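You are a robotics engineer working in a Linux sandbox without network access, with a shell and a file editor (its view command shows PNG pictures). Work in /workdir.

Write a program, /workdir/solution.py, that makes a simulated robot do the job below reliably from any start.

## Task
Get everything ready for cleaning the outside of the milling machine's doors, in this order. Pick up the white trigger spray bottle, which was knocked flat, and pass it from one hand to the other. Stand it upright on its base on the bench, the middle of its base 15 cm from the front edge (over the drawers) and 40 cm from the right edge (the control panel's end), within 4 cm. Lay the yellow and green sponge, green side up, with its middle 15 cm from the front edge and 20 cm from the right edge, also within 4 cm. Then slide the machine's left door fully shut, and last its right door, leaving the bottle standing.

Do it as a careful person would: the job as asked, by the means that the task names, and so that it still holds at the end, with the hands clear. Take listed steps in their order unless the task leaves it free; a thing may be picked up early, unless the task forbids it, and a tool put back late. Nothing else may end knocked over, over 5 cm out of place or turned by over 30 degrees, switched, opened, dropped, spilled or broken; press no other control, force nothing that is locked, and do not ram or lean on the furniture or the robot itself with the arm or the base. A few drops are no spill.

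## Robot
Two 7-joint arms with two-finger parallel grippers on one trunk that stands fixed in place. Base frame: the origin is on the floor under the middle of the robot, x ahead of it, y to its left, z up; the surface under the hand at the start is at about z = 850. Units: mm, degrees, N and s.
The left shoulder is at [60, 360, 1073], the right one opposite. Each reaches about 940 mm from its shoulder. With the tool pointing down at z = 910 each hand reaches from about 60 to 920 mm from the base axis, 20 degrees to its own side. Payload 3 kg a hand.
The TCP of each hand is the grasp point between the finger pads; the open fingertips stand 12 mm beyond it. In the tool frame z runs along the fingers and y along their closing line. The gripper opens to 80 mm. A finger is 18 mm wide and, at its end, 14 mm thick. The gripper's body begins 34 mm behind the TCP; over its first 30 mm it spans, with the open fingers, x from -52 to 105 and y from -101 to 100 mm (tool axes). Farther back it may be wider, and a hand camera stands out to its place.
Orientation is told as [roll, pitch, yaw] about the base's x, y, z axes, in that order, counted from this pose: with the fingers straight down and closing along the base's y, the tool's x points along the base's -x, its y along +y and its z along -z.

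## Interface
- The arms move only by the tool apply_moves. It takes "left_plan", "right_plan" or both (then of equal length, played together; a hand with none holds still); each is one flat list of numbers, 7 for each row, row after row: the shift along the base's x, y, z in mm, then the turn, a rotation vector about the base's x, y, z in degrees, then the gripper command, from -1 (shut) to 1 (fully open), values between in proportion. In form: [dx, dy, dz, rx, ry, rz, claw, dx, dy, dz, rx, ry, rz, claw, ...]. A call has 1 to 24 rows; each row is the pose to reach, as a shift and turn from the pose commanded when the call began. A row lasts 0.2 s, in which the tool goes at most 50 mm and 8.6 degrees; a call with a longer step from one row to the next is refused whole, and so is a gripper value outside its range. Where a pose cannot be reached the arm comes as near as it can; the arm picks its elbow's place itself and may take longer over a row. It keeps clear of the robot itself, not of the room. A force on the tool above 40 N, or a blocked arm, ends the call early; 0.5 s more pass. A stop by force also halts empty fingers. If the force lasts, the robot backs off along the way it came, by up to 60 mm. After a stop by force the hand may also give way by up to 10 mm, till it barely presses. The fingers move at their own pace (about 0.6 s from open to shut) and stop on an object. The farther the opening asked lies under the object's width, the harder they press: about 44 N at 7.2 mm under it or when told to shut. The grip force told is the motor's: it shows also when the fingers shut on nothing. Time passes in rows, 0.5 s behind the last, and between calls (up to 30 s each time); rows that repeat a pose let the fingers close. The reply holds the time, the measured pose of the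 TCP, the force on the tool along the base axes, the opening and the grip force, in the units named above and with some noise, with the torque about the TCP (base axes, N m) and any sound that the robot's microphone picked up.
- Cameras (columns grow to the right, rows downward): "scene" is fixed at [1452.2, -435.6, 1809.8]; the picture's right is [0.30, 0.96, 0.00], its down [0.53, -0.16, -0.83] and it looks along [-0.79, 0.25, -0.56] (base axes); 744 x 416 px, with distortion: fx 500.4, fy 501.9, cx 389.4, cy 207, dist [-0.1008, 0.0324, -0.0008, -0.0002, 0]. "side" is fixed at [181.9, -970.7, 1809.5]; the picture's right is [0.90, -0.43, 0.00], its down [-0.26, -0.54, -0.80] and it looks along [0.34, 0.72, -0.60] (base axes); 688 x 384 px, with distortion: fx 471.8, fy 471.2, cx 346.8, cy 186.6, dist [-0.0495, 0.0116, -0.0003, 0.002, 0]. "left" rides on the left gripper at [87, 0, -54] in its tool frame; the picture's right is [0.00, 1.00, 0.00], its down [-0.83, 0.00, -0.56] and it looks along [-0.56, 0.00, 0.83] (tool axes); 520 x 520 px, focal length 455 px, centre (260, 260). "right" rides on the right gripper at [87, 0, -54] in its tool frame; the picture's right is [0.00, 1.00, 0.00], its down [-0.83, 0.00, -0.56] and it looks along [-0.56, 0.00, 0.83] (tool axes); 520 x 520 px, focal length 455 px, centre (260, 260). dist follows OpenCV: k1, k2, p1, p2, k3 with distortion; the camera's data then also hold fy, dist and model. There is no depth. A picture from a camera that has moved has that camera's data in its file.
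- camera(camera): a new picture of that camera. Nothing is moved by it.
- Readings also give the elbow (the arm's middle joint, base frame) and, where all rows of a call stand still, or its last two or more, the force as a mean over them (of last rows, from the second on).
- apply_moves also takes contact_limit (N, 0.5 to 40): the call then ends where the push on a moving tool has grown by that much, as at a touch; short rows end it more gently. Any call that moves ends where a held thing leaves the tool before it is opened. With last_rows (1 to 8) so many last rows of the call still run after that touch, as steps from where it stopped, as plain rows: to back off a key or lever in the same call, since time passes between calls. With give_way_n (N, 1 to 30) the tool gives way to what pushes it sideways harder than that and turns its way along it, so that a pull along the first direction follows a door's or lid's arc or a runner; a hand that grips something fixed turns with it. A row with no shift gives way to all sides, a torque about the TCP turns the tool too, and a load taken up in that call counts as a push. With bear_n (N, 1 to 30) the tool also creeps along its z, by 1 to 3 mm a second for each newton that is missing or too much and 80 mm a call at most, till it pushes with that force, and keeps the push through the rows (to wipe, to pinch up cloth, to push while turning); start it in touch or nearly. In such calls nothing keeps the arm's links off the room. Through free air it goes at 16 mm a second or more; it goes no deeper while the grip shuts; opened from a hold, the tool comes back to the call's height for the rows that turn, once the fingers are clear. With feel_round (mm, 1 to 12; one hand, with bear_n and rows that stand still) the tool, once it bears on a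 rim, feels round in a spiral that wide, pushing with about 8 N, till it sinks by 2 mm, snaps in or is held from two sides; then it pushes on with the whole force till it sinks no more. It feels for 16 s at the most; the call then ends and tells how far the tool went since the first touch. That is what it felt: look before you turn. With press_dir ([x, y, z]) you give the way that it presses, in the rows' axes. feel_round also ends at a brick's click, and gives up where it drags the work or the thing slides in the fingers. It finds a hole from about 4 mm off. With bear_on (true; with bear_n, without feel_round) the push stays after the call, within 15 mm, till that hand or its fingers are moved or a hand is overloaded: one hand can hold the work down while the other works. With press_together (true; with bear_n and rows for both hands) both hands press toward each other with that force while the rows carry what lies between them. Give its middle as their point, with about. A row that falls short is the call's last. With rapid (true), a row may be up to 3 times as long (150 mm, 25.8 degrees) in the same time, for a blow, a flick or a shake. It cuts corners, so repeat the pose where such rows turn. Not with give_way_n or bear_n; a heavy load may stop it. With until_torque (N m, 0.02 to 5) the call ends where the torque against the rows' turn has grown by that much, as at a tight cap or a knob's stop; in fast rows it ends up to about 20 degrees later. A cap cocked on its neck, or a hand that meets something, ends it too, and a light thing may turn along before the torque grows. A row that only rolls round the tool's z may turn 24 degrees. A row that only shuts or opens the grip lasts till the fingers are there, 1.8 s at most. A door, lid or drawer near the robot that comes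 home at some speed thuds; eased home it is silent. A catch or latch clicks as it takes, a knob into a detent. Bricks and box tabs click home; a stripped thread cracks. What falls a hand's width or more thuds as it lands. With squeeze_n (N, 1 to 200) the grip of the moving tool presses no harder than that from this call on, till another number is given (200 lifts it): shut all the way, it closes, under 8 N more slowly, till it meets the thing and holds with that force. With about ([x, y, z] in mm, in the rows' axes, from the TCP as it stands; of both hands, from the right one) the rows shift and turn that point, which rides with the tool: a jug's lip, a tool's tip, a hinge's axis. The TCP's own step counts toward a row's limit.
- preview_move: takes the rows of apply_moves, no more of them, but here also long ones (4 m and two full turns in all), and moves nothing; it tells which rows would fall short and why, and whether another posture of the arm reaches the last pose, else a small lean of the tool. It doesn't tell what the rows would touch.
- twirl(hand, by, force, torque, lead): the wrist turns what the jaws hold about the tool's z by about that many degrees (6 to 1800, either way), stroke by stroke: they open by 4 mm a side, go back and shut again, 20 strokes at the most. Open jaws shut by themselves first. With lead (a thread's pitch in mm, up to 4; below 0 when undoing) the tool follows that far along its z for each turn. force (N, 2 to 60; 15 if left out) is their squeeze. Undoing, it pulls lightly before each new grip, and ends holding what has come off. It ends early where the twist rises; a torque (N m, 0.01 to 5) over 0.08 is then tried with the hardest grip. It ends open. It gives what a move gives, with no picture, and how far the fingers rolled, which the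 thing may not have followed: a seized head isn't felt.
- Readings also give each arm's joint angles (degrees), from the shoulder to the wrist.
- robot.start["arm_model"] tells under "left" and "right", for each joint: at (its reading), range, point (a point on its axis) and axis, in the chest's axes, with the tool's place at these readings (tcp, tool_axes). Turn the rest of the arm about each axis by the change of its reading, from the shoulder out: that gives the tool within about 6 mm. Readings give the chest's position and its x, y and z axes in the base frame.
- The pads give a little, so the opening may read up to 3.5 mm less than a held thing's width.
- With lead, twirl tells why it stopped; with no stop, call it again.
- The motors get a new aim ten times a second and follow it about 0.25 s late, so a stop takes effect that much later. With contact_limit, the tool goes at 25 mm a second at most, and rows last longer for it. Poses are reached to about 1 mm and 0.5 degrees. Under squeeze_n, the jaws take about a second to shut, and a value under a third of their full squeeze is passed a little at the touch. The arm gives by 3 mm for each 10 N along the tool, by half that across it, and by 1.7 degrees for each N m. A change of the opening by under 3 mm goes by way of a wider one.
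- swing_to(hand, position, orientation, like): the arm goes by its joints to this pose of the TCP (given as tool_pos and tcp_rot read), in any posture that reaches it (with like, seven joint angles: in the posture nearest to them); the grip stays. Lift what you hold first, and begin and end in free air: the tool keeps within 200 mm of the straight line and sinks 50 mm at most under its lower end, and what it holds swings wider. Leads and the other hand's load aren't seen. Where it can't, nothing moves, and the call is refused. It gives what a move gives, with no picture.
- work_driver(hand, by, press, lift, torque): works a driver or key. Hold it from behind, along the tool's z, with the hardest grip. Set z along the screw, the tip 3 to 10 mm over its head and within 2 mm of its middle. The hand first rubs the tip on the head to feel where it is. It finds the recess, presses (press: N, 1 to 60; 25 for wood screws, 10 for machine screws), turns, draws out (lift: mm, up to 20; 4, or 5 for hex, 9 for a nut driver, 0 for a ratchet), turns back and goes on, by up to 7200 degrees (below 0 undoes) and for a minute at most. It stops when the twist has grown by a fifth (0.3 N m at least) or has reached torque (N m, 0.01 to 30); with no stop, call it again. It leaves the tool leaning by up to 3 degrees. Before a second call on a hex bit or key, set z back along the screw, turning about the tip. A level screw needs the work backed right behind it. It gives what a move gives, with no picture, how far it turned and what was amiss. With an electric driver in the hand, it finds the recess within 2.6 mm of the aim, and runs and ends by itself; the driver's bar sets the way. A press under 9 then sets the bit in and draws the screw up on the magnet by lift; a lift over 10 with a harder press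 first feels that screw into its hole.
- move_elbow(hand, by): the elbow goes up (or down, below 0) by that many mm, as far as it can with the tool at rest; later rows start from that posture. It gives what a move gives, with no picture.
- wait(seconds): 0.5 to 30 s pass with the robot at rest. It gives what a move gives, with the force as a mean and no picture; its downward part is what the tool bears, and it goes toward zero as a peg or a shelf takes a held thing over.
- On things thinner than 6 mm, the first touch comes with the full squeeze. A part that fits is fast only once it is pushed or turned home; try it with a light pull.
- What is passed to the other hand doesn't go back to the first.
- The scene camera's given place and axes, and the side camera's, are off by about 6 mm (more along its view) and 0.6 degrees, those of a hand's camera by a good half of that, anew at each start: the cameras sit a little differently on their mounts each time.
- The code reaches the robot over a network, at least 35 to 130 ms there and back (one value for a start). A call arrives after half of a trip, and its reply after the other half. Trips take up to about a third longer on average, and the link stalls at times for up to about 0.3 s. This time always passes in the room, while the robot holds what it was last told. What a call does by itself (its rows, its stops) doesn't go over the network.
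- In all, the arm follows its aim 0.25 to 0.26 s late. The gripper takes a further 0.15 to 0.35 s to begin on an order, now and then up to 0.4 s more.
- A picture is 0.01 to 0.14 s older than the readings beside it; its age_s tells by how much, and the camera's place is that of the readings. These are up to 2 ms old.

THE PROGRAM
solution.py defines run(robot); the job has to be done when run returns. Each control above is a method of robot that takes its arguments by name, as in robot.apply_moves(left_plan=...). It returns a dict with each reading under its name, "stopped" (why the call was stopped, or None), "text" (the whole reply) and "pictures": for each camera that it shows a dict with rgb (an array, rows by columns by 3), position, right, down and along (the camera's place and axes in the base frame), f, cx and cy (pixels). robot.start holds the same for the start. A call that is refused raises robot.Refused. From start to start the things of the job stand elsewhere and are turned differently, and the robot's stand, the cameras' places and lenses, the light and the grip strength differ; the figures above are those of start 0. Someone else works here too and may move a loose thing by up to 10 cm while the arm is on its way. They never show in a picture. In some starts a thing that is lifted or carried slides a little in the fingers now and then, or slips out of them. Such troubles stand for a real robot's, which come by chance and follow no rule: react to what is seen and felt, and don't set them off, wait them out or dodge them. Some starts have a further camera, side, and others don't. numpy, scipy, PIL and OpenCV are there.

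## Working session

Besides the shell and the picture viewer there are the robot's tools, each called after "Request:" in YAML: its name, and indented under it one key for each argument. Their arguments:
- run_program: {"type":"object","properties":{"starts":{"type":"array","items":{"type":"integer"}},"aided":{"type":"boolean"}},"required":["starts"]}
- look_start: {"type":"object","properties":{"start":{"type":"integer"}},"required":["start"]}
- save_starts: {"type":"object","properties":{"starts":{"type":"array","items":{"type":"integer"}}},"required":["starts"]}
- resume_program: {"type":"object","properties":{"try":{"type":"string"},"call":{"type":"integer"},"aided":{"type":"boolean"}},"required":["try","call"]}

Start 0 reads:
time_s: 0.0
left_tool_pos: [447.5, 187.6, 1378.9]
left_tcp_rot: [0.0, 0.0, 0.0]
left_wrist_force: [-0.5, 0.1, 0.7]
left_moment: [0.0, -0.05, 0.02]
left_width: 80.3
left_grip_force: 0.1
left_joint angles: [10.5, -16.7, 10.2, 90.1, 3.0, 106.3, 21.1]
left_elbow: [47.0, 348.2, 1399.1]
right_tool_pos: [432.8, -219.5, 1421.3]
right_tcp_rot: [0.0, 0.0, 0.0]
right_wrist_force: [-0.7, 0.0, 0.3]
right_moment: [0.03, 0.0, -0.01]
right_width: 79.9
right_grip_force: 0.0
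right_joint angles: [6.7, -16.5, 10.1, 82.7, 3.1, 113.6, 17.6]
right_elbow: [46.6, -347.3, 1400.3]
chest position: [0.0, 0.0, 1073.0]
chest axes: [[1.0, 0.0, 0.0], [0.0, 1.0, 0.0], [0.0, 0.0, 1.0]]
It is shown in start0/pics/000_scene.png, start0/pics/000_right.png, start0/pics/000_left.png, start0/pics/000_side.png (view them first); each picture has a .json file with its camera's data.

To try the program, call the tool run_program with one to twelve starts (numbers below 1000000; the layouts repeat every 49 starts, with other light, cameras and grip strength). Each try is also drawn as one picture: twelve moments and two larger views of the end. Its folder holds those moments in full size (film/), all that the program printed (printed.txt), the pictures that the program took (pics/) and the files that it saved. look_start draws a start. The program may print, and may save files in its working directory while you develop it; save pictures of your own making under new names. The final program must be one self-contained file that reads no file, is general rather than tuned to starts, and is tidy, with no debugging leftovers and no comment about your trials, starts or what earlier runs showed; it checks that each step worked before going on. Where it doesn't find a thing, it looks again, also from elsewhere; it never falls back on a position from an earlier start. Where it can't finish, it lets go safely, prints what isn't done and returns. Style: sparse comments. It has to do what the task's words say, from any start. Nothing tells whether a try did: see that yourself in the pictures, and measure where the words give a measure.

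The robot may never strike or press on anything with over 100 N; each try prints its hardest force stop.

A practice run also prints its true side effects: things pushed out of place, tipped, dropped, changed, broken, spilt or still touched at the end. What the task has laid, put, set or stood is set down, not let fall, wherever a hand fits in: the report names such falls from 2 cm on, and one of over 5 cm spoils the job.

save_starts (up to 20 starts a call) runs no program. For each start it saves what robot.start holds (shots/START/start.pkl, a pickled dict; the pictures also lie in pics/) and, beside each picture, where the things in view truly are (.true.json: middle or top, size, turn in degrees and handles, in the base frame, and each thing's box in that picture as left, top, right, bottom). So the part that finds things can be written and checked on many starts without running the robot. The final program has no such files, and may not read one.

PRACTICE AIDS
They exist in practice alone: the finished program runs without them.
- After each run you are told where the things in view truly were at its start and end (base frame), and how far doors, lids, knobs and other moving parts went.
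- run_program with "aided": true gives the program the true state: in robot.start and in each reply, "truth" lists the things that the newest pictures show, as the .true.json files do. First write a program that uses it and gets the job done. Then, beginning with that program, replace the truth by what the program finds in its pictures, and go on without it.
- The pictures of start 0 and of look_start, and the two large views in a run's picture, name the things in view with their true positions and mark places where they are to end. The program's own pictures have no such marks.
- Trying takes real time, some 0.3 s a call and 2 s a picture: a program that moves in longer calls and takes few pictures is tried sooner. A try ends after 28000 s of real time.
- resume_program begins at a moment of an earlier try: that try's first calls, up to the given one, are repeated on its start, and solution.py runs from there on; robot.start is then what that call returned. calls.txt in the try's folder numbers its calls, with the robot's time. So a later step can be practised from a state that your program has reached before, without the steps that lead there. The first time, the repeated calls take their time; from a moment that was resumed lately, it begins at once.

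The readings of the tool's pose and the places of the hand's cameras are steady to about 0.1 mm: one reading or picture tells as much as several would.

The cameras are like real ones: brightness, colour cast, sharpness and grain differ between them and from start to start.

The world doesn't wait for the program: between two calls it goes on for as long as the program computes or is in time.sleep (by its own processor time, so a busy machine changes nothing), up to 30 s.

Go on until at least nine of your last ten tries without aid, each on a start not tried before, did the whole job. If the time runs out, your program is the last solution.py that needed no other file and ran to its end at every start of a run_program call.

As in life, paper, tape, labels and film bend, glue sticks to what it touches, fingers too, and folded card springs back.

```bash
cd /workdir; ls -laR . | head -60; cat start0/pics/*.json; nproc; free -g; python3 -c "import cv2, numpy, scipy; print(cv2.__version__, numpy.__version__, scipy.__version__)"; pip list 2>/dev/null
```

```text
.:
total 16
drwxr-xr-x  4 agent agent 4096 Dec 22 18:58 .
drwxr-xr-x 22 root  root  4096 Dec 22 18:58 ..
drwxr-xr-x  2 agent agent 4096 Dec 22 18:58 pics
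drwxr-xr-x  3 agent agent 4096 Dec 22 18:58 start0

./pics:
total 8
drwxr-xr-x 2 agent agent 4096 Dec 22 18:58 .
drwxr-xr-x 4 agent agent 4096 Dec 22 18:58 ..

./start0:
total 12
drwxr-xr-x 3 agent agent 4096 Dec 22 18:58 .
drwxr-xr-x 4 agent agent 4096 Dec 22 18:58 ..
drwxr-xr-x 2 agent agent 4096 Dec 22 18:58 pics

./start0/pics:
total 1468
drwxr-xr-x 2 agent agent   4096 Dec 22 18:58 .
drwxr-xr-x 3 agent agent   4096 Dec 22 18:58 ..
-rw-r--r-- 1 agent agent    192 Jan  1  1970 000_left.json
-rw-r--r-- 1 agent agent 375307 Jan  1  1970 000_left.png
-rw-r--r-- 1 agent agent    195 Jan  1  1970 000_right.json
-rw-r--r-- 1 agent agent 324670 Jan  1  1970 000_right.png
-rw-r--r-- 1 agent agent    277 Jan  1  1970 000_scene.json
-rw-r--r-- 1 agent agent 389815 Jan  1  1970 000_scene.png
-rw-r--r-- 1 agent agent    273 Jan  1  1970 000_side.json
-rw-r--r-- 1 agent agent 380475 Jan  1  1970 000_side.png
{"position": [359.4, 187.9, 1433.1], "right": [-0.0001, 1.0, 0.0004], "down": [0.827, -0.0001, 0.5622], "along": [0.5622, 0.0004, -0.827], "f": 454.9, "cx": 260.0, "cy": 260.0, "age_s": 0.016}{"position": [346.8, -219.3, 1473.8], "right": [-0.0001, 1.0, 0.0003], "down": [0.8274, -0.0001, 0.5618], "along": [0.5618, 0.0003, -0.8274], "f": 454.9, "cx": 260.0, "cy": 260.0, "age_s": 0.044}{"position": [1452.2, -435.6, 1809.8], "right": [0.2955, 0.9553, 0.0], "down": [0.5332, -0.1649, -0.8297], "along": [-0.7927, 0.2452, -0.5581], "f": 500.4, "cx": 389.4, "cy": 207.0, "fy": 501.9, "dist": [-0.1008, 0.0324, -0.0008, -0.0002, 0], "model": "radial", "age_s": 0.105}{"position": [181.9, -970.7, 1809.5], "right": [0.9033, -0.429, 0.0], "down": [-0.2571, -0.5414, -0.8005], "along": [0.3434, 0.7231, -0.5993], "f": 471.8, "cx": 346.8, "cy": 186.6, "fy": 471.2, "dist": [-0.0495, 0.0116, -0.0003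, 0.002, 0], "model": "radial", "age_s": 0.11}2
               total        used        free      shared  buff/cache   available
Mem:               3           0           3           0           0           3
Swap:              0           0           0
4.12.0 2.3.5 1.16.1
```

View /workdir/start0/pics/000_scene.png

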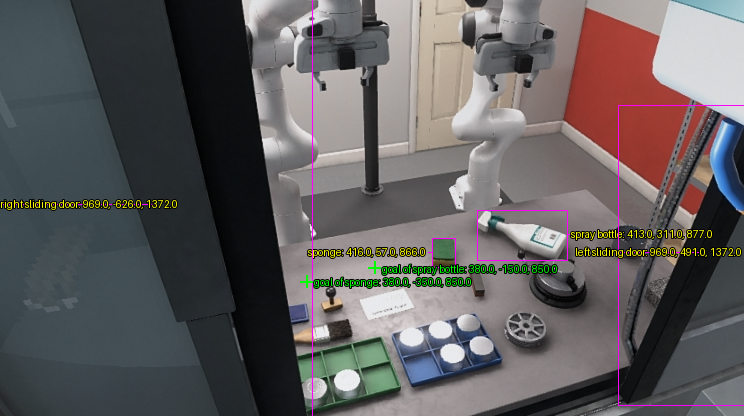

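View /workdir/start0/pics/000_side.png

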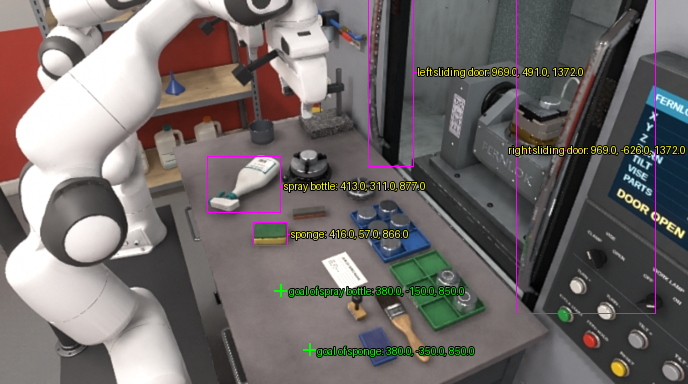

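View /workdir/start0/pics/000_left.png

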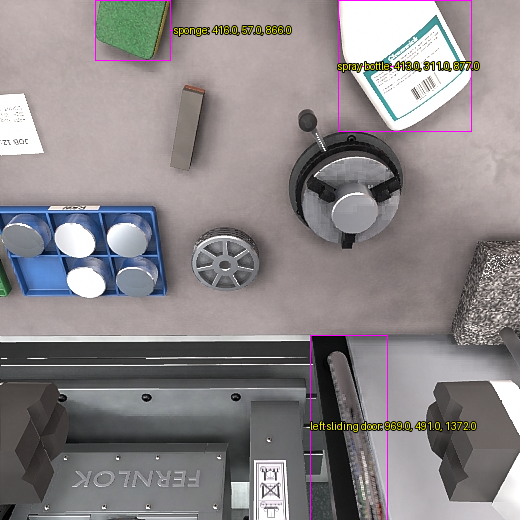

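View /workdir/start0/pics/000_right.png

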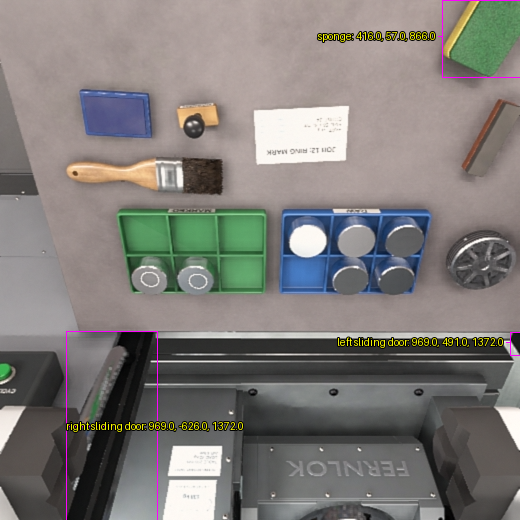

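Request:
save_starts:
  starts: [0,1,2,3,4,5,6,7,8,9,10,11,12,13,14,15,16,17,18,19]

```text
shots/0: start.pkl, pics/000_scene.true.json, pics/000_right.true.json, pics/000_left.true.json, pics/000_side.true.json
shots/1: start.pkl, pics/000_scene.true.json, pics/000_right.true.json, pics/000_left.true.json, pics/000_side.true.json
shots/2: start.pkl, pics/000_scene.true.json, pics/000_right.true.json, pics/000_left.true.json, pics/000_side.true.json
shots/3: start.pkl, pics/000_scene.true.json, pics/000_right.true.json, pics/000_left.true.json, pics/000_side.true.json
shots/4: start.pkl, pics/000_scene.true.json, pics/000_right.true.json, pics/000_left.true.json, pics/000_side.true.json
shots/5: start.pkl, pics/000_scene.true.json, pics/000_right.true.json, pics/000_left.true.json, pics/000_side.true.json
shots/6: start.pkl, pics/000_scene.true.json, pics/000_right.true.json, pics/000_left.true.json, pics/000_side.true.json
shots/7: start.pkl, pics/000_scene.true.json, pics/000_right.true.json, pics/000_left.true.json, pics/000_side.true.json
shots/8: start.pkl, pics/000_scene.true.json, pics/000_right.true.json, pics/000_left.true.json, pics/000_side.true.json
shots/9: start.pkl, pics/000_scene.true.json, pics/000_right.true.json, pics/000_left.true.json, pics/000_side.true.json
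shots/10: start.pkl, pics/000_scene.true.json, pics/000_right.true.json, pics/000_left.true.json, pics/000_side.true.json
shots/11: start.pkl, pics/000_scene.true.json, pics/000_right.true.json, pics/000_left.true.json, pics/000_side.true.json
shots/12: start.pkl, pics/000_scene.true.json, pics/000_right.true.json, pics/000_left.true.json, pics/000_side.true.json
shots/13: start.pkl, pics/000_scene.true.json, pics/000_right.true.json, pics/000_left.true.json, pics/000_side.true.json
shots/14: start.pkl, pics/000_scene.true.json, pics/000_right.true.json, pics/000_left.true.json, pics/000_side.true.json
shots/15: start.pkl, pics/000_scene.true.json, pics/000_right.true.json, pics/000_left.true.json, pics/000_side.true.json
shots/16: start.pkl, pics/000_scene.true.json, pics/000_right.true.json, pics/000_left.true.json, pics/000_side.true.json
shots/17: start.pkl, pics/000_scene.true.json, pics/000_right.true.json, pics/000_left.true.json, pics/000_side.true.json
shots/18: start.pkl, pics/000_scene.true.json, pics/000_right.true.json, pics/000_left.true.json, pics/000_side.true.json
shots/19: start.pkl, pics/000_scene.true.json, pics/000_right.true.json, pics/000_left.true.json, pics/000_side.true.json
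```

```bash
cd /workdir; ls -la shots/0 shots/0/pics; for f in shots/0/pics/*.true.json; do echo $f; cat $f; echo; done; python3 -c "
import pickle, numpy as np, pprint
s=pickle.load(open('shots/0/start.pkl','rb'))
for k,v in s.items():
    if k=='pictures':
        for c,p in v.items(): print(c,{a:(b.shape if a=='rgb' else b) for a,b in p.items()})
    else: print(k); pprint.pprint(v,width=200)
"
```

```text
shots/0:
total 3284
drwxr-xr-x  3 agent agent    4096 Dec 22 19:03 .
drwxr-xr-x 22 agent agent    4096 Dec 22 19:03 ..
drwxr-xr-x  2 agent agent    4096 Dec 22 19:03 pics
-rw-r--r--  1 agent agent 3348677 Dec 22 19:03 start.pkl

shots/0/pics:
total 1500
drwxr-xr-x 2 agent agent   4096 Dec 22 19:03 .
drwxr-xr-x 3 agent agent   4096 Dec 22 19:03 ..
-rw-r--r-- 1 agent agent    192 Jan  1  1970 000_left.json
-rw-r--r-- 1 agent agent 378562 Jan  1  1970 000_left.png
-rw-r--r-- 1 agent agent    896 Jan  1  1970 000_left.true.json
-rw-r--r-- 1 agent agent    195 Jan  1  1970 000_right.json
-rw-r--r-- 1 agent agent 335291 Jan  1  1970 000_right.png
-rw-r--r-- 1 agent agent    898 Jan  1  1970 000_right.true.json
-rw-r--r-- 1 agent agent    277 Jan  1  1970 000_scene.json
-rw-r--r-- 1 agent agent 395956 Jan  1  1970 000_scene.png
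-rw-r--r-- 1 agent agent    930 Jan  1  1970 000_scene.true.json
-rw-r--r-- 1 agent agent    273 Jan  1  1970 000_side.json
-rw-r--r-- 1 agent agent 377817 Jan  1  1970 000_side.png
-rw-r--r-- 1 agent agent    931 Jan  1  1970 000_side.true.json
shots/0/pics/000_left.true.json
{"time_s": 0.0, "things": [{"name": "spray bottle", "centre": [413.0, 311.0, 877.0], "size": [111.0, 58.0, 270.0], "yaw": -51.0, "tilt": 91, "foot_top_z": [845.0, 910.0], "box": [338, 0, 471, 131]}, {"name": "loading bench", "top": [535.0, 75.0, 850.0], "size": [1200.0, 580.0], "yaw": -90.0}, {"name": "sponge", "centre": [416.0, 57.0, 866.0], "corners": [[469.0, 68.0, 853.0], [386.0, 101.0, 853.0], [363.0, 46.0, 867.0], [446.0, 13.0, 879.0]], "top_z": 882.0, "box": [95, 0, 170, 60]}, {"name": "left sliding door", "centre": [969.0, 491.0, 1372.0], "handles": [[878.0, 314.0, 1160.0]], "moves": "slides", "axis": [0.0, 1.0, 0.0], "now": 353.0, "shut_open": [0.0, 353.0], "box": [310, 335, 387, 520]}, {"name": "right sliding door", "centre": [969.0, -626.0, 1372.0], "handles": [[878.0, -454.0, 1160.0]], "moves": "slides", "axis": [0.0, -1.0, 0.0], "now": 353.0, "shut_open": [0.0, 353.0]}]}
shots/0/pics/000_right.true.json
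{"time_s": 0.0, "things": [{"name": "spray bottle", "centre": [413.0, 311.0, 877.0], "size": [111.0, 58.0, 270.0], "yaw": -51.0, "tilt": 91, "foot_top_z": [845.0, 910.0]}, {"name": "loading bench", "top": [535.0, 75.0, 850.0], "size": [1200.0, 580.0], "yaw": -90.0}, {"name": "sponge", "centre": [416.0, 57.0, 866.0], "corners": [[469.0, 68.0, 853.0], [386.0, 101.0, 853.0], [363.0, 46.0, 867.0], [446.0, 13.0, 879.0]], "top_z": 882.0, "box": [442, 0, 520, 77]}, {"name": "left sliding door", "centre": [969.0, 491.0, 1372.0], "handles": [[878.0, 314.0, 1160.0]], "moves": "slides", "axis": [0.0, 1.0, 0.0], "now": 353.0, "shut_open": [0.0, 353.0], "box": [510, 332, 520, 355]}, {"name": "right sliding door", "centre": [969.0, -626.0, 1372.0], "handles": [[878.0, -454.0, 1160.0]], "moves": "slides", "axis": [0.0, -1.0, 0.0], "now": 353.0, "shut_open": [0.0, 353.0], "box": [66, 331, 157, 520]}]}
shots/0/pics/000_scene.true.json
{"time_s": 0.0, "things": [{"name": "spray bottle", "centre": [413.0, 311.0, 877.0], "size": [111.0, 58.0, 270.0], "yaw": -51.0, "tilt": 91, "foot_top_z": [845.0, 910.0], "box": [477, 210, 567, 260]}, {"name": "loading bench", "top": [535.0, 75.0, 850.0], "size": [1200.0, 580.0], "yaw": -90.0}, {"name": "sponge", "centre": [416.0, 57.0, 866.0], "corners": [[469.0, 68.0, 853.0], [386.0, 101.0, 853.0], [363.0, 46.0, 867.0], [446.0, 13.0, 879.0]], "top_z": 882.0, "box": [432, 238, 455, 267]}, {"name": "left sliding door", "centre": [969.0, 491.0, 1372.0], "handles": [[878.0, 314.0, 1160.0]], "moves": "slides", "axis": [0.0, 1.0, 0.0], "now": 353.0, "shut_open": [0.0, 353.0], "box": [618, 105, 785, 405]}, {"name": "right sliding door", "centre": [969.0, -626.0, 1372.0], "handles": [[878.0, -454.0, 1160.0]], "moves": "slides", "axis": [0.0, -1.0, 0.0], "now": 353.0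, "shut_open": [0.0, 353.0], "box": [-4, -24, 312, 437]}]}
shots/0/pics/000_side.true.json
{"time_s": 0.0, "things": [{"name": "spray bottle", "centre": [413.0, 311.0, 877.0], "size": [111.0, 58.0, 270.0], "yaw": -51.0, "tilt": 91, "foot_top_z": [845.0, 910.0], "box": [207, 156, 280, 212]}, {"name": "loading bench", "top": [535.0, 75.0, 850.0], "size": [1200.0, 580.0], "yaw": -90.0}, {"name": "sponge", "centre": [416.0, 57.0, 866.0], "corners": [[469.0, 68.0, 853.0], [386.0, 101.0, 853.0], [363.0, 46.0, 867.0], [446.0, 13.0, 879.0]], "top_z": 882.0, "box": [253, 222, 287, 245]}, {"name": "left sliding door", "centre": [969.0, 491.0, 1372.0], "handles": [[878.0, 314.0, 1160.0]], "moves": "slides", "axis": [0.0, 1.0, 0.0], "now": 353.0, "shut_open": [0.0, 353.0], "box": [368, -19, 413, 166]}, {"name": "right sliding door", "centre": [969.0, -626.0, 1372.0], "handles": [[878.0, -454.0, 1160.0]], "moves": "slides", "axis": [0.0, -1.0, 0.0], "now": 353.0, "shut_open": [0.0, 353.0], "box": [516, -18, 655, 313]}]}
stopped
None
text
('time_s: 0.0\n'
 'left_tool_pos: [447.5, 187.6, 1378.9]\n'
 'left_tcp_rot: [0.0, 0.0, 0.0]\n'
 'left_wrist_force: [-0.5, 0.1, 0.7]\n'
 'left_moment: [0.0, -0.05, 0.02]\n'
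 'left_width: 80.3\n'
 'left_grip_force: 0.1\n'
 'left_joint angles: [10.5, -16.7, 10.2, 90.1, 3.0, 106.3, 21.1]\n'
 'left_elbow: [47.0, 348.2, 1399.1]\n'
 'right_tool_pos: [432.8, -219.5, 1421.3]\n'
 'right_tcp_rot: [0.0, 0.0, 0.0]\n'
 'right_wrist_force: [-0.7, 0.0, 0.3]\n'
 'right_moment: [0.03, 0.0, -0.01]\n'
 'right_width: 79.9\n'
 'right_grip_force: 0.0\n'
 'right_joint angles: [6.7, -16.5, 10.1, 82.7, 3.1, 113.6, 17.6]\n'
 'right_elbow: [46.6, -347.3, 1400.3]\n'
 'chest position: [0.0, 0.0, 1073.0]\n'
 'chest axes: [[1.0, 0.0, 0.0], [0.0, 1.0, 0.0], [0.0, 0.0, 1.0]]')
time_s
0.0
left_tool_pos
[447.5, 187.6, 1378.9]
left_tcp_rot
[0.0, 0.0, 0.0]
left_wrist_force
[-0.5, 0.1, 0.7]
left_moment
[0.0, -0.05, 0.02]
left_width
80.3
left_grip_force
0.1
left_joint angles
[10.5, -16.7, 10.2, 90.1, 3.0, 106.3, 21.1]
left_elbow
[47.0, 348.2, 1399.1]
right_tool_pos
[432.8, -219.5, 1421.3]
right_tcp_rot
[0.0, 0.0, 0.0]
right_wrist_force
[-0.7, 0.0, 0.3]
right_moment
[0.03, 0.0, -0.01]
right_width
79.9
right_grip_force
0.0
right_joint angles
[6.7, -16.5, 10.1, 82.7, 3.1, 113.6, 17.6]
right_elbow
[46.6, -347.3, 1400.3]
chest position
[0.0, 0.0, 1073.0]
chest axes
[[1.0, 0.0, 0.0], [0.0, 1.0, 0.0], [0.0, 0.0, 1.0]]
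scene {'position': array([1452.2, -435.6, 1809.8]), 'right': array([0.2955, 0.9553, 0.    ]), 'down': array([ 0.5332, -0.1649, -0.8297]), 'along': array([-0.7927,  0.2452, -0.5581]), 'f': 500.4, 'cx': 389.4, 'cy': 207.0, 'fy': 501.9, 'dist': array([-0.1008,  0.0324, -0.0008, -0.0002,  0.    ]), 'model': 'radial', 'age_s': 0.105, 'rgb': (416, 744, 3)}
right {'position': array([ 346.8, -219.3, 1473.8]), 'right': array([-1.e-04,  1.e+00,  3.e-04]), 'down': array([ 8.274e-01, -1.000e-04,  5.618e-01]), 'along': array([ 5.618e-01,  3.000e-04, -8.274e-01]), 'f': 454.9, 'cx': 260.0, 'cy': 260.0, 'age_s': 0.044, 'rgb': (520, 520, 3)}
left {'position': array([ 359.4,  187.9, 1433.1]), 'right': array([-1.e-04,  1.e+00,  4.e-04]), 'down': array([ 8.270e-01, -1.000e-04,  5.622e-01]), 'along': array([ 5.622e-01,  4.000e-04, -8.270e-01]), 'f': 454.9, 'cx': 260.0, 'cy': 260.0, 'age_s': 0.016, 'rgb': (520, 520, 3)}
side {'position': array([ 181.9, -970.7, 1809.5]), 'right': array([ 0.9033, -0.429 ,  0.    ]), 'down': array([-0.2571, -0.5414, -0.8005]), 'along': array([ 0.3434,  0.7231, -0.5993]), 'f': 471.8, 'cx': 346.8, 'cy': 186.6, 'fy': 471.2, 'dist': array([-0.0495,  0.0116, -0.0003,  0.002 ,  0.    ]), 'model': 'radial', 'age_s': 0.11, 'rgb': (384, 688, 3)}
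arm_model
{'left': {'at': [10.5, -16.68, 10.2, 90.13, 3.04, 106.28, 21.13],
          'axis': [[0.0, 0.0, -1.0], [0.1823, 0.9832, 0.0], [0.2822, -0.0523, -0.9579], [0.3462, 0.9368, 0.0508], [-0.8953, 0.3461, -0.2804], [0.3606, 0.9327, 0.0], [-0.0001, 0.0001, 1.0]],
          'point': [[60.0, 360.0, 0.0], [60.0, 360.0, 0.0], [-29.2, 376.5, 302.7], [44.6, 348.0, 326.0], [365.3, 219.3, 512.8], [365.3, 219.3, 512.8], [447.4, 187.6, 405.8]],
          'range': [[-164.0, 164.0], [-99.0, 99.0], [-164.0, 164.0], [6.0, 174.0], [-164.0, 164.0], [-33.0, 179.0], [-209.0, 119.0]],
          'slides': [False, False, False, False, False, False, False],
          'tcp': [447.4, 187.6, 305.8],
          'tool_axes': [[-1.0, 0.0001, -0.0001], [0.0001, 1.0, -0.0001], [0.0001, -0.0001, -1.0]]},
 'right': {'at': [6.73, -16.53, 10.08, 82.65, 3.12, 113.61, 17.65],
           'axis': [[0.0, 0.0, 1.0], [-0.1172, 0.9931, 0.0], [-0.2826, -0.0333, 0.9587], [-0.2819, 0.9581, -0.0498], [0.8732, 0.2777, 0.4004], [-0.3031, 0.953, 0.0], [-0.0001, 0.0, -1.0]],
           'point': [[60.0, -360.0, 0.0], [60.0, -360.0, 0.0], [-29.3, -370.5, 302.9], [46.3, -347.1, 326.1], [348.9, -246.2, 555.3], [348.9, -246.2, 555.3], [432.7, -219.5, 448.3]],
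           'range': [[-164.0, 164.0], [-99.0, 99.0], [-164.0, 164.0], [6.0, 174.0], [-164.0, 164.0], [-33.0, 179.0], [-209.0, 119.0]],
           'slides': [False, False, False, False, False, False, False],
           'tcp': [432.7, -219.5, 348.3],
           'tool_axes': [[-1.0, 0.0, 0.0001], [0.0, 1.0, 0.0], [-0.0001, 0.0, -1.0]]}}
```

```bash
cd /workdir; mkdir -p dev; cat > dev/summ.py <<'E'
import pickle, json, glob, numpy as np, sys, os
ids=sorted(int(d) for d in os.listdir('shots'))
for i in ids:
    s=pickle.load(open(f'shots/{i}/start.pkl','rb'))
    T={}
    for f in glob.glob(f'shots/{i}/pics/*.true.json'):
        for t in json.load(open(f))['things']: T[t['name']]=t
    b=T.get('spray bottle'); be=T.get('loading bench'); sp=T.get('sponge'); l=T.get('left sliding door'); r=T.get('right sliding door')
    print(i, ''.join(k[:2] for k in s['pictures']), 'bot',b['centre'],b['yaw'],b['tilt'],b['size'],'| bench',be['top'],be['size'],be['yaw'],'| sp',sp['centre'],'| L',l['handles'],l['now'],l['axis'],'R',r['handles'],r['now'], [k for k in T if k not in ('spray bottle','loading bench','sponge','left sliding door','right sliding door')])
    print('     ',s['left_tool_pos'],s['right_tool_pos'],s['left_tcp_rot'],s['chest position'],s['pictures']['scene']['position'],s['pictures']['scene']['rgb'].shape, s['pictures']['side']['position'] if 'side' in s['pictures'] else None)
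E
python3 dev/summ.py
cat > dev/mont.py <<'E'
import sys, cv2, numpy as np
def mont(files,cols,w,h,out):
    ims=[]
    for f in files:
        im=cv2.imread(f)
        if im is None: im=np.zeros((h,w,3),np.uint8)
        im=cv2.resize(im,(w,h),interpolation=cv2.INTER_AREA)
        cv2.putText(im,f[-32:],(3,12),0,0.4,(0,255,255),1)
        ims.append(im)
    while len(ims)%cols: ims.append(np.zeros((h,w,3),np.uint8))
    cv2.imwrite(out,np.vstack([np.hstack(ims[i:i+cols]) for i in range(0,len(ims),cols)]))
if __name__=='__main__':
    mont(sys.argv[5:],int(sys.argv[2]),int(sys.argv[3]),int(sys.argv[4]),sys.argv[1])
E
python3 dev/mont.py dev/m1.png 3 620 350 $(for i in $(seq 1 12); do echo shots/$i/pics/000_scene.png; done)
```

```text
0 scrilesi bot [413.0, 311.0, 877.0] -51.0 91 [111.0, 58.0, 270.0] | bench [535.0, 75.0, 850.0] [1200.0, 580.0] -90.0 | sp [416.0, 57.0, 866.0] | L [[878.0, 314.0, 1160.0]] 353.0 [0.0, 1.0, 0.0] R [[878.0, -454.0, 1160.0]] 353.0 []
      [447.5, 187.6, 1378.9] [432.8, -219.5, 1421.3] [0.0, 0.0, 0.0] [0.0, 0.0, 1073.0] [1452.2 -435.6 1809.8] (416, 744, 3) [ 181.9 -970.7 1809.5]
1 scrilesi bot [413.0, 361.0, 877.0] -51.0 91 [111.0, 58.0, 270.0] | bench [535.0, 125.0, 850.0] [1200.0, 580.0] -90.0 | sp [426.0, 169.0, 866.0] | L [[878.0, 363.0, 1160.0]] 353.0 [0.0, 1.0, 0.0] R [[878.0, -404.0, 1160.0]] 353.0 []
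      [493.3, 210.5, 1379.4] [543.7, -259.4, 1358.5] [0.0, 0.0, 0.0] [0.0, 0.0, 1072.9] [ 234.5  244.8 2247.1] (416, 744, 3) [1445.3 -457.9 1772.4]
2 scrilesi bot [413.0, 261.0, 877.0] -51.0 91 [111.0, 58.0, 270.0] | bench [535.0, 25.0, 850.0] [1200.0, 580.0] -90.0 | sp [484.0, -84.0, 866.0] | L [[878.0, 264.0, 1160.0]] 353.0 [0.0, 1.0, 0.0] R [[878.0, -504.0, 1160.0]] 353.0 []
      [474.9, 99.0, 1356.9] [408.5, -262.1, 1439.5] [0.0, 0.0, 0.0] [0.2, 0.0, 1073.0] [ 829.9  971.4 2187.2] (416, 744, 3) [  307.5 -1063.8  1810.2]
3 scrilesi bot [413.0, 361.0, 877.0] -51.0 91 [111.0, 58.0, 270.0] | bench [535.0, 125.0, 850.0] [1200.0, 580.0] -90.0 | sp [398.0, 46.0, 866.0] | L [[878.0, 364.0, 1160.0]] 353.0 [0.0, 1.0, 0.0] R [[878.0, -404.0, 1160.0]] 353.0 []
      [378.5, 159.0, 1443.4] [427.3, -229.5, 1364.1] [0.0, 0.0, 0.0] [-0.0, 0.1, 1073.0] [1483.6 -381.8 1771.9] (416, 744, 3) [  33.3 1159.5 1979.5]
4 scrilesi bot [413.0, 311.0, 877.0] -51.0 91 [111.0, 58.0, 270.0] | bench [535.0, 75.0, 850.0] [1200.0, 580.0] -90.0 | sp [481.0, -22.0, 866.0] | L [[878.0, 314.0, 1160.0]] 353.0 [0.0, 1.0, 0.0] R [[878.0, -454.0, 1160.0]] 353.0 []
      [468.1, 128.6, 1353.4] [484.4, -289.2, 1369.9] [0.0, 0.0, 0.0] [-0.0, -0.0, 1073.0] [ 437.2   98.7 2303.4] (416, 744, 3) [ 795.   908.7 1758.5]
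5 scrilesi bot [413.0, 411.0, 877.0] -51.0 91 [111.0, 58.0, 270.0] | bench [535.0, 175.0, 850.0] [1200.0, 580.0] -90.0 | sp [464.0, 74.0, 866.0] | L [[878.0, 413.0, 1160.0]] 353.0 [0.0, 1.0, 0.0] R [[878.0, -354.0, 1160.0]] 353.0 []
      [454.1, 171.1, 1384.1] [497.6, -165.6, 1346.0] [0.0, 0.0, 0.0] [-0.2, -0.0, 1072.9] [1388.2 -329.1 1889.7] (416, 744, 3) [ 212.8  880.5 1889.3]
6 scrilesi bot [413.0, 361.0, 877.0] -51.0 91 [111.0, 58.0, 270.0] | bench [535.0, 125.0, 850.0] [1200.0, 580.0] -90.0 | sp [520.0, 53.0, 866.0] | L [[878.0, 363.0, 1160.0]] 353.0 [0.0, 1.0, 0.0] R [[878.0, -404.0, 1160.0]] 353.0 []
      [391.9, 122.1, 1406.5] [477.4, -267.9, 1407.6] [0.0, 0.0, 0.0] [-0.1, -0.0, 1073.0] [ 912.6   84.8 2258.7] (416, 744, 3) [ 784.5 -929.1 1854.1]
7 scrilesi bot [413.0, 361.0, 877.0] -51.0 91 [111.0, 58.0, 270.0] | bench [535.0, 125.0, 850.0] [1200.0, 580.0] -90.0 | sp [532.0, 33.0, 866.0] | L [[878.0, 363.0, 1160.0]] 353.0 [0.0, 1.0, 0.0] R [[878.0, -404.0, 1160.0]] 353.0 []
      [391.5, 123.9, 1404.8] [444.1, -195.3, 1412.5] [0.0, 0.0, 0.0] [0.2, 0.1, 1072.9] [ 371.5  151.4 2295.6] (416, 744, 3) [  750.3 -1230.5  2053.9]
8 scrilesi bot [413.0, 311.0, 877.0] -51.0 91 [111.0, 58.0, 270.0] | bench [535.0, 75.0, 850.0] [1200.0, 580.0] -90.0 | sp [592.0, -34.0, 866.0] | L [[878.0, 314.0, 1160.0]] 353.0 [0.0, 1.0, 0.0] R [[878.0, -454.0, 1160.0]] 353.0 []
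      [456.0, 165.8, 1405.6] [438.6, -207.6, 1414.6] [0.0, 0.0, 0.0] [0.1, -0.0, 1073.0] [ 411.9 -503.9 2230. ] (416, 744, 3) [1357.6 -439.  1918.5]
9 scrilesi bot [488.0, 326.0, 877.0] -55.0 91 [111.0, 58.0, 270.0] | bench [585.0, 75.0, 850.0] [1200.0, 580.0] -90.0 | sp [525.0, 234.0, 866.0] | L [[928.0, 313.0, 1160.0]] 353.0 [0.0, 1.0, 0.0] R [[928.0, -454.0, 1160.0]] 353.0 []
      [456.0, 165.9, 1377.8] [450.2, -180.9, 1400.1] [0.0, 0.0, 0.0] [-0.0, 0.2, 1072.9] [  904.8 -1020.8  2298.7] (416, 744, 3) [ 663.3  702.5 2033.1]
10 scrilesi bot [413.0, 361.0, 877.0] -51.0 91 [111.0, 58.0, 270.0] | bench [535.0, 125.0, 850.0] [1200.0, 580.0] -90.0 | sp [449.0, 185.0, 866.0] | L [[878.0, 363.0, 1160.0]] 353.0 [0.0, 1.0, 0.0] R [[878.0, -404.0, 1160.0]] 353.0 []
      [442.6, 199.2, 1358.1] [527.5, -232.9, 1370.1] [0.0, 0.0, 0.0] [0.0, 0.2, 1073.1] [ 871.6  298.6 2231. ] (416, 744, 3) [1414.1 -356.4 1870.5]
11 scrilesi bot [463.0, 311.0, 877.0] -51.0 91 [111.0, 58.0, 270.0] | bench [585.0, 75.0, 850.0] [1200.0, 580.0] -90.0 | sp [502.0, 26.0, 866.0] | L [[928.0, 313.0, 1160.0]] 353.0 [0.0, 1.0, 0.0] R [[928.0, -454.0, 1160.0]] 353.0 []
      [466.3, 133.9, 1346.1] [375.0, -167.4, 1433.3] [0.0, 0.0, 0.0] [0.0, -0.1, 1073.1] [ 409.4 -267.6 2295.8] (416, 744, 3) [1318.7 -534.2 1959. ]
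12 scrilesi bot [463.0, 311.0, 877.0] -51.0 91 [111.0, 58.0, 270.0] | bench [585.0, 75.0, 850.0] [1200.0, 580.0] -90.0 | sp [454.0, 67.0, 866.0] | L [[928.0, 313.0, 1160.0]] 353.0 [0.0, 1.0, 0.0] R [[928.0, -454.0, 1160.0]] 353.0 []
      [317.7, 109.0, 1441.7] [497.8, -227.3, 1338.2] [0.0, 0.0, 0.0] [0.1, 0.1, 1072.9] [ 422.8  176.6 2292.2] (416, 744, 3) [1459.  -446.8 1863.8]
13 scrilesi bot [463.0, 311.0, 877.0] -51.0 91 [111.0, 58.0, 270.0] | bench [585.0, 75.0, 850.0] [1200.0, 580.0] -90.0 | sp [432.0, 49.0, 866.0] | L [[928.0, 314.0, 1160.0]] 353.0 [0.0, 1.0, 0.0] R [[928.0, -454.0, 1160.0]] 353.0 []
      [394.9, 111.9, 1425.1] [433.3, -218.4, 1379.0] [0.0, 0.0, 0.0] [-0.0, 0.0, 1073.0] [ 479.1  276.5 2268.1] (416, 744, 3) [  778.7 -1035.5  2317.1]
14 scrilesi bot [463.0, 361.0, 877.0] -51.0 91 [111.0, 58.0, 270.0] | bench [585.0, 125.0, 850.0] [1200.0, 580.0] -90.0 | sp [446.0, 66.0, 866.0] | L [[928.0, 364.0, 1160.0]] 353.0 [0.0, 1.0, 0.0] R [[928.0, -404.0, 1160.0]] 353.0 []
      [449.6, 181.9, 1374.0] [460.7, -152.4, 1345.1] [0.0, 0.0, 0.0] [-0.0, -0.1, 1072.9] [1538.4 -266.8 1812.5] (416, 744, 3) [  767.5 -1265.5  2011.9]
15 scrilesi bot [413.0, 311.0, 877.0] -51.0 91 [111.0, 58.0, 270.0] | bench [535.0, 75.0, 850.0] [1200.0, 580.0] -90.0 | sp [429.0, -16.0, 866.0] | L [[878.0, 314.0, 1160.0]] 353.0 [0.0, 1.0, 0.0] R [[878.0, -454.0, 1160.0]] 353.0 []
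      [470.1, 119.0, 1347.1] [432.2, -220.4, 1425.5] [0.0, 0.0, 0.0] [-0.0, 0.1, 1073.0] [1488.1 -390.1 1775.5] (416, 744, 3) [  611.7 -1062.3  1777.6]
16 scrilesi bot [463.0, 361.0, 877.0] -51.0 91 [111.0, 58.0, 270.0] | bench [585.0, 125.0, 850.0] [1200.0, 580.0] -90.0 | sp [437.0, 107.0, 866.0] | L [[928.0, 363.0, 1160.0]] 353.0 [0.0, 1.0, 0.0] R [[928.0, -404.0, 1160.0]] 353.0 []
      [514.7, 224.0, 1349.2] [449.3, -183.2, 1351.4] [0.0, 0.0, 0.0] [-0.0, -0.0, 1073.1] [ 512.7  914.9 1859.7] (416, 744, 3) [ 883.   898.8 2333. ]
17 scrilesi bot [413.0, 411.0, 877.0] -51.0 91 [111.0, 58.0, 270.0] | bench [535.0, 175.0, 850.0] [1200.0, 580.0] -90.0 | sp [347.0, 147.0, 866.0] | L [[878.0, 414.0, 1160.0]] 353.0 [0.0, 1.0, 0.0] R [[878.0, -354.0, 1160.0]] 353.0 []
      [445.3, 191.9, 1408.5] [469.3, -122.7, 1347.3] [0.0, 0.0, 0.0] [0.0, 0.1, 1072.8] [ 446.6  194.8 2304.3] (416, 744, 3) [ 434.8  752.9 2067.8]
18 scrilesi bot [463.0, 361.0, 877.0] -51.0 91 [111.0, 58.0, 270.0] | bench [585.0, 125.0, 850.0] [1200.0, 580.0] -90.0 | sp [481.0, 104.0, 866.0] | L [[928.0, 363.0, 1160.0]] 353.0 [0.0, 1.0, 0.0] R [[928.0, -404.0, 1160.0]] 353.0 []
      [443.3, 197.3, 1409.1] [459.3, -156.5, 1374.6] [0.0, 0.0, 0.0] [-0.1, -0.1, 1073.0] [  780.7 -1650.5  2155.9] (416, 744, 3) [1564.7 -298.2 1761.1]
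19 scrilesi bot [413.0, 311.0, 877.0] -51.0 91 [111.0, 58.0, 270.0] | bench [535.0, 75.0, 850.0] [1200.0, 580.0] -90.0 | sp [391.0, 19.0, 866.0] | L [[878.0, 313.0, 1160.0]] 353.0 [0.0, 1.0, 0.0] R [[878.0, -454.0, 1160.0]] 353.0 []
      [467.4, 130.3, 1341.0] [480.1, -205.6, 1398.4] [0.0, 0.0, 0.0] [-0.0, 0.1, 1073.1] [ 439.8  191.1 2286.7] (416, 744, 3) [  802.2 -1083.   2257.7]
```

View /workdir/dev/m1.png

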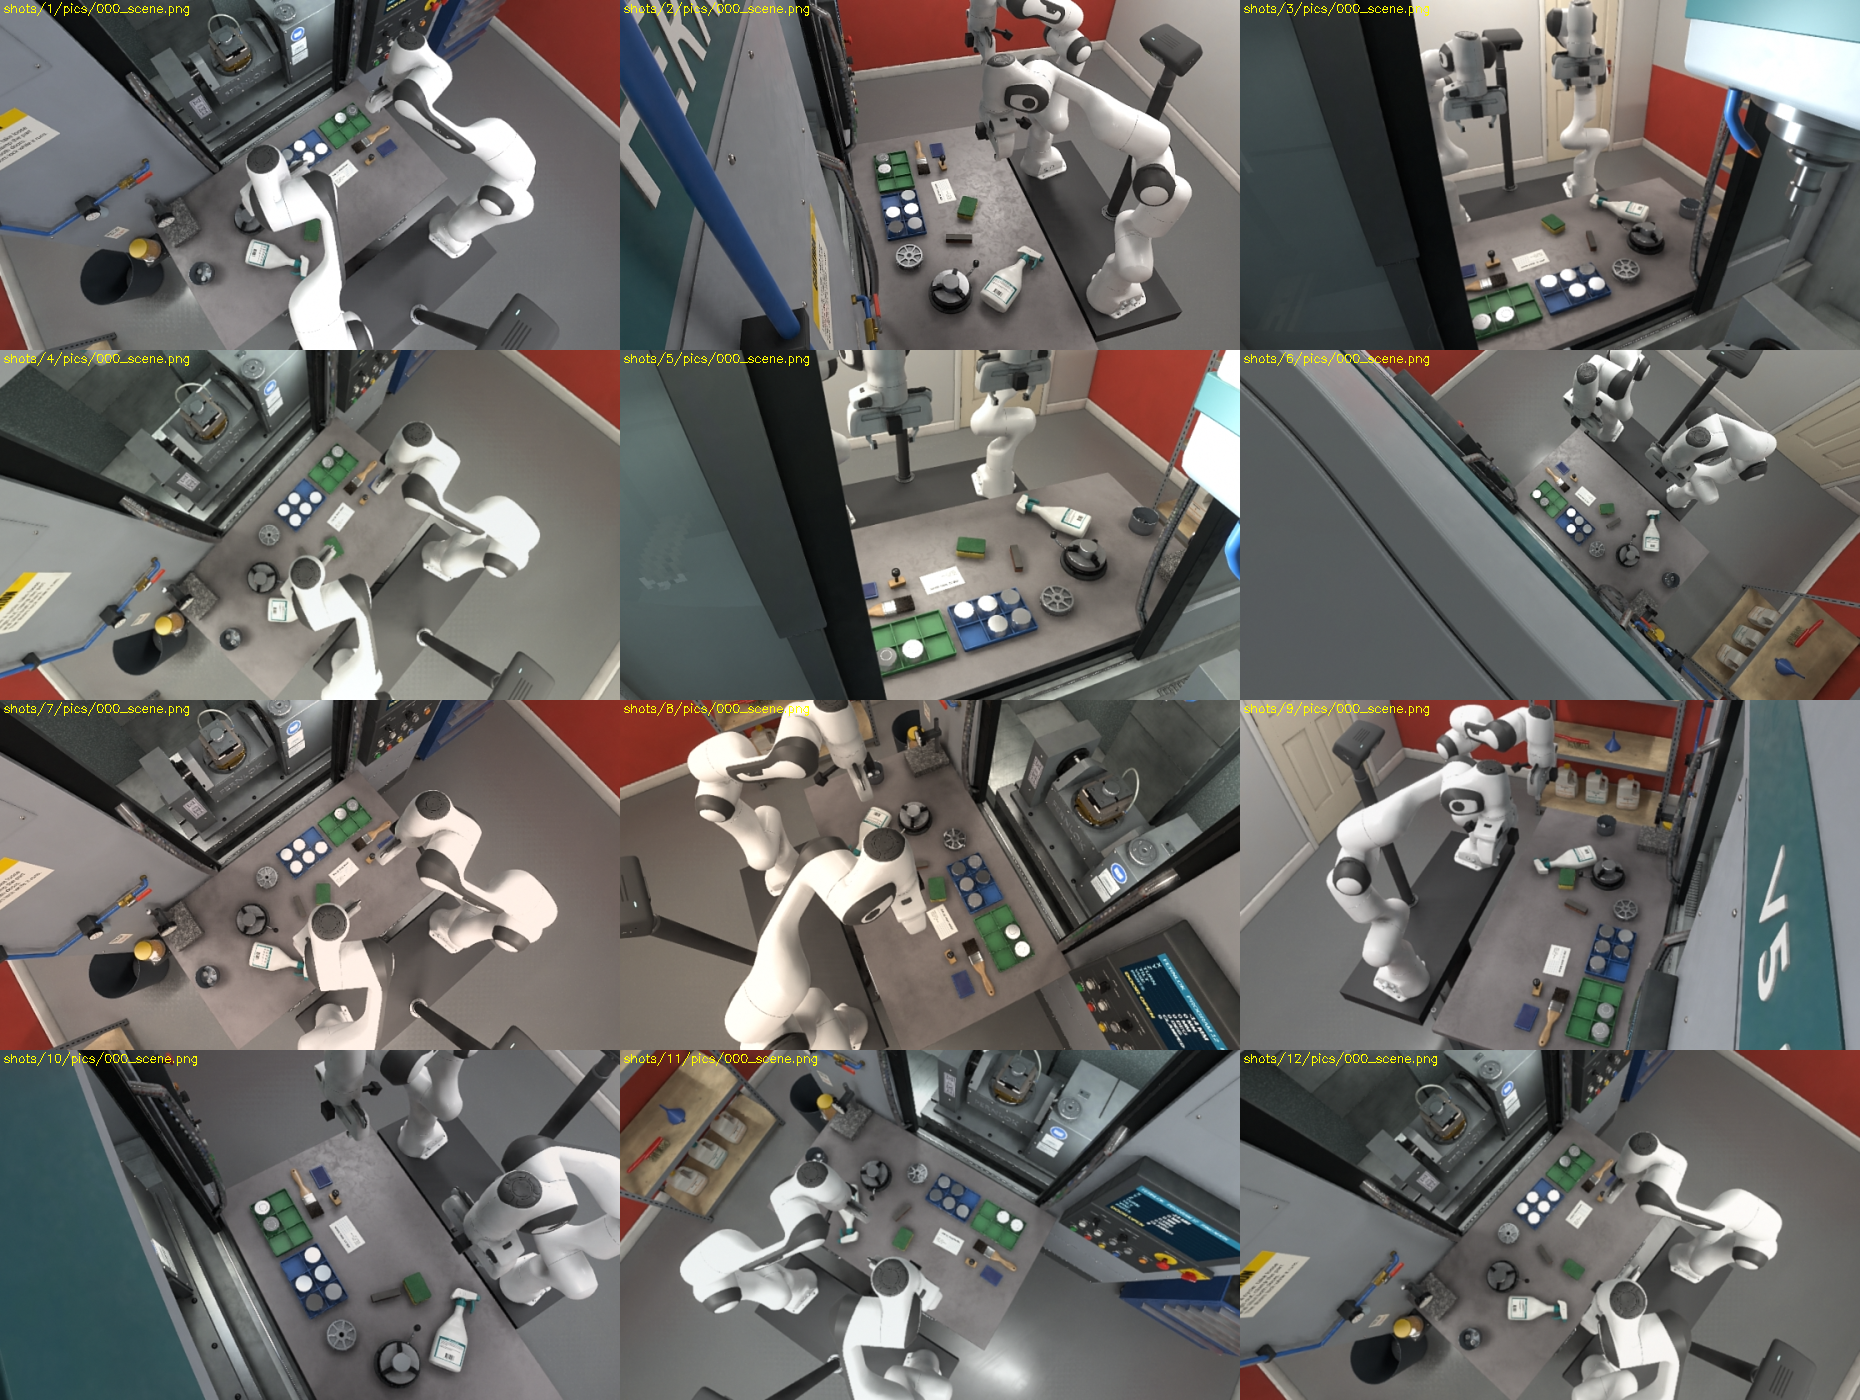

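Request:
save_starts:
  starts: [20,21,22,23,24,25,26,27,28,29,30,31,32,33,34,35,36,37,38,39]

```text
shots/20: start.pkl, pics/000_scene.true.json, pics/000_right.true.json, pics/000_left.true.json, pics/000_side.true.json
shots/21: start.pkl, pics/000_scene.true.json, pics/000_right.true.json, pics/000_left.true.json, pics/000_side.true.json
shots/22: start.pkl, pics/000_scene.true.json, pics/000_right.true.json, pics/000_left.true.json, pics/000_side.true.json
shots/23: start.pkl, pics/000_scene.true.json, pics/000_right.true.json, pics/000_left.true.json, pics/000_side.true.json
shots/24: start.pkl, pics/000_scene.true.json, pics/000_right.true.json, pics/000_left.true.json, pics/000_side.true.json
shots/25: start.pkl, pics/000_scene.true.json, pics/000_right.true.json, pics/000_left.true.json, pics/000_side.true.json
shots/26: start.pkl, pics/000_scene.true.json, pics/000_right.true.json, pics/000_left.true.json, pics/000_side.true.json
shots/27: start.pkl, pics/000_scene.true.json, pics/000_right.true.json, pics/000_left.true.json, pics/000_side.true.json
shots/28: start.pkl, pics/000_scene.true.json, pics/000_right.true.json, pics/000_left.true.json, pics/000_side.true.json
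shots/29: start.pkl, pics/000_scene.true.json, pics/000_right.true.json, pics/000_left.true.json, pics/000_side.true.json
shots/30: start.pkl, pics/000_scene.true.json, pics/000_right.true.json, pics/000_left.true.json, pics/000_side.true.json
shots/31: start.pkl, pics/000_scene.true.json, pics/000_right.true.json, pics/000_left.true.json, pics/000_side.true.json
shots/32: start.pkl, pics/000_scene.true.json, pics/000_right.true.json, pics/000_left.true.json, pics/000_side.true.json
shots/33: start.pkl, pics/000_scene.true.json, pics/000_right.true.json, pics/000_left.true.json, pics/000_side.true.json
shots/34: start.pkl, pics/000_scene.true.json, pics/000_right.true.json, pics/000_left.true.json, pics/000_side.true.json
shots/35: start.pkl, pics/000_scene.true.json, pics/000_right.true.json, pics/000_left.true.json, pics/000_side.true.json
shots/36: start.pkl, pics/000_scene.true.json, pics/000_right.true.json, pics/000_left.true.json, pics/000_side.true.json
shots/37: start.pkl, pics/000_scene.true.json, pics/000_right.true.json, pics/000_left.true.json, pics/000_side.true.json
shots/38: start.pkl, pics/000_scene.true.json, pics/000_right.true.json, pics/000_left.true.json, pics/000_side.true.json
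shots/39: start.pkl, pics/000_scene.true.json, pics/000_right.true.json, pics/000_left.true.json, pics/000_side.true.json
```

Request:
save_starts:
  starts: [40,41,42,43,44,45,46,47,48,49,50,51,58]

```text
shots/40: start.pkl, pics/000_scene.true.json, pics/000_right.true.json, pics/000_left.true.json, pics/000_side.true.json
shots/41: start.pkl, pics/000_scene.true.json, pics/000_right.true.json, pics/000_left.true.json, pics/000_side.true.json
shots/42: start.pkl, pics/000_scene.true.json, pics/000_right.true.json, pics/000_left.true.json, pics/000_side.true.json
shots/43: start.pkl, pics/000_scene.true.json, pics/000_right.true.json, pics/000_left.true.json, pics/000_side.true.json
shots/44: start.pkl, pics/000_scene.true.json, pics/000_right.true.json, pics/000_left.true.json, pics/000_side.true.json
shots/45: start.pkl, pics/000_scene.true.json, pics/000_right.true.json, pics/000_left.true.json, pics/000_side.true.json
shots/46: start.pkl, pics/000_scene.true.json, pics/000_right.true.json, pics/000_left.true.json, pics/000_side.true.json
shots/47: start.pkl, pics/000_scene.true.json, pics/000_right.true.json, pics/000_left.true.json, pics/000_side.true.json
shots/48: start.pkl, pics/000_scene.true.json, pics/000_right.true.json, pics/000_left.true.json, pics/000_side.true.json
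shots/49: start.pkl, pics/000_scene.true.json, pics/000_right.true.json, pics/000_left.true.json, pics/000_side.true.json
shots/50: start.pkl, pics/000_scene.true.json, pics/000_right.true.json, pics/000_left.true.json, pics/000_side.true.json
shots/51: start.pkl, pics/000_scene.true.json, pics/000_right.true.json, pics/000_left.true.json, pics/000_side.true.json
shots/58: start.pkl, pics/000_scene.true.json, pics/000_right.true.json, pics/000_left.true.json, pics/000_side.true.json
```

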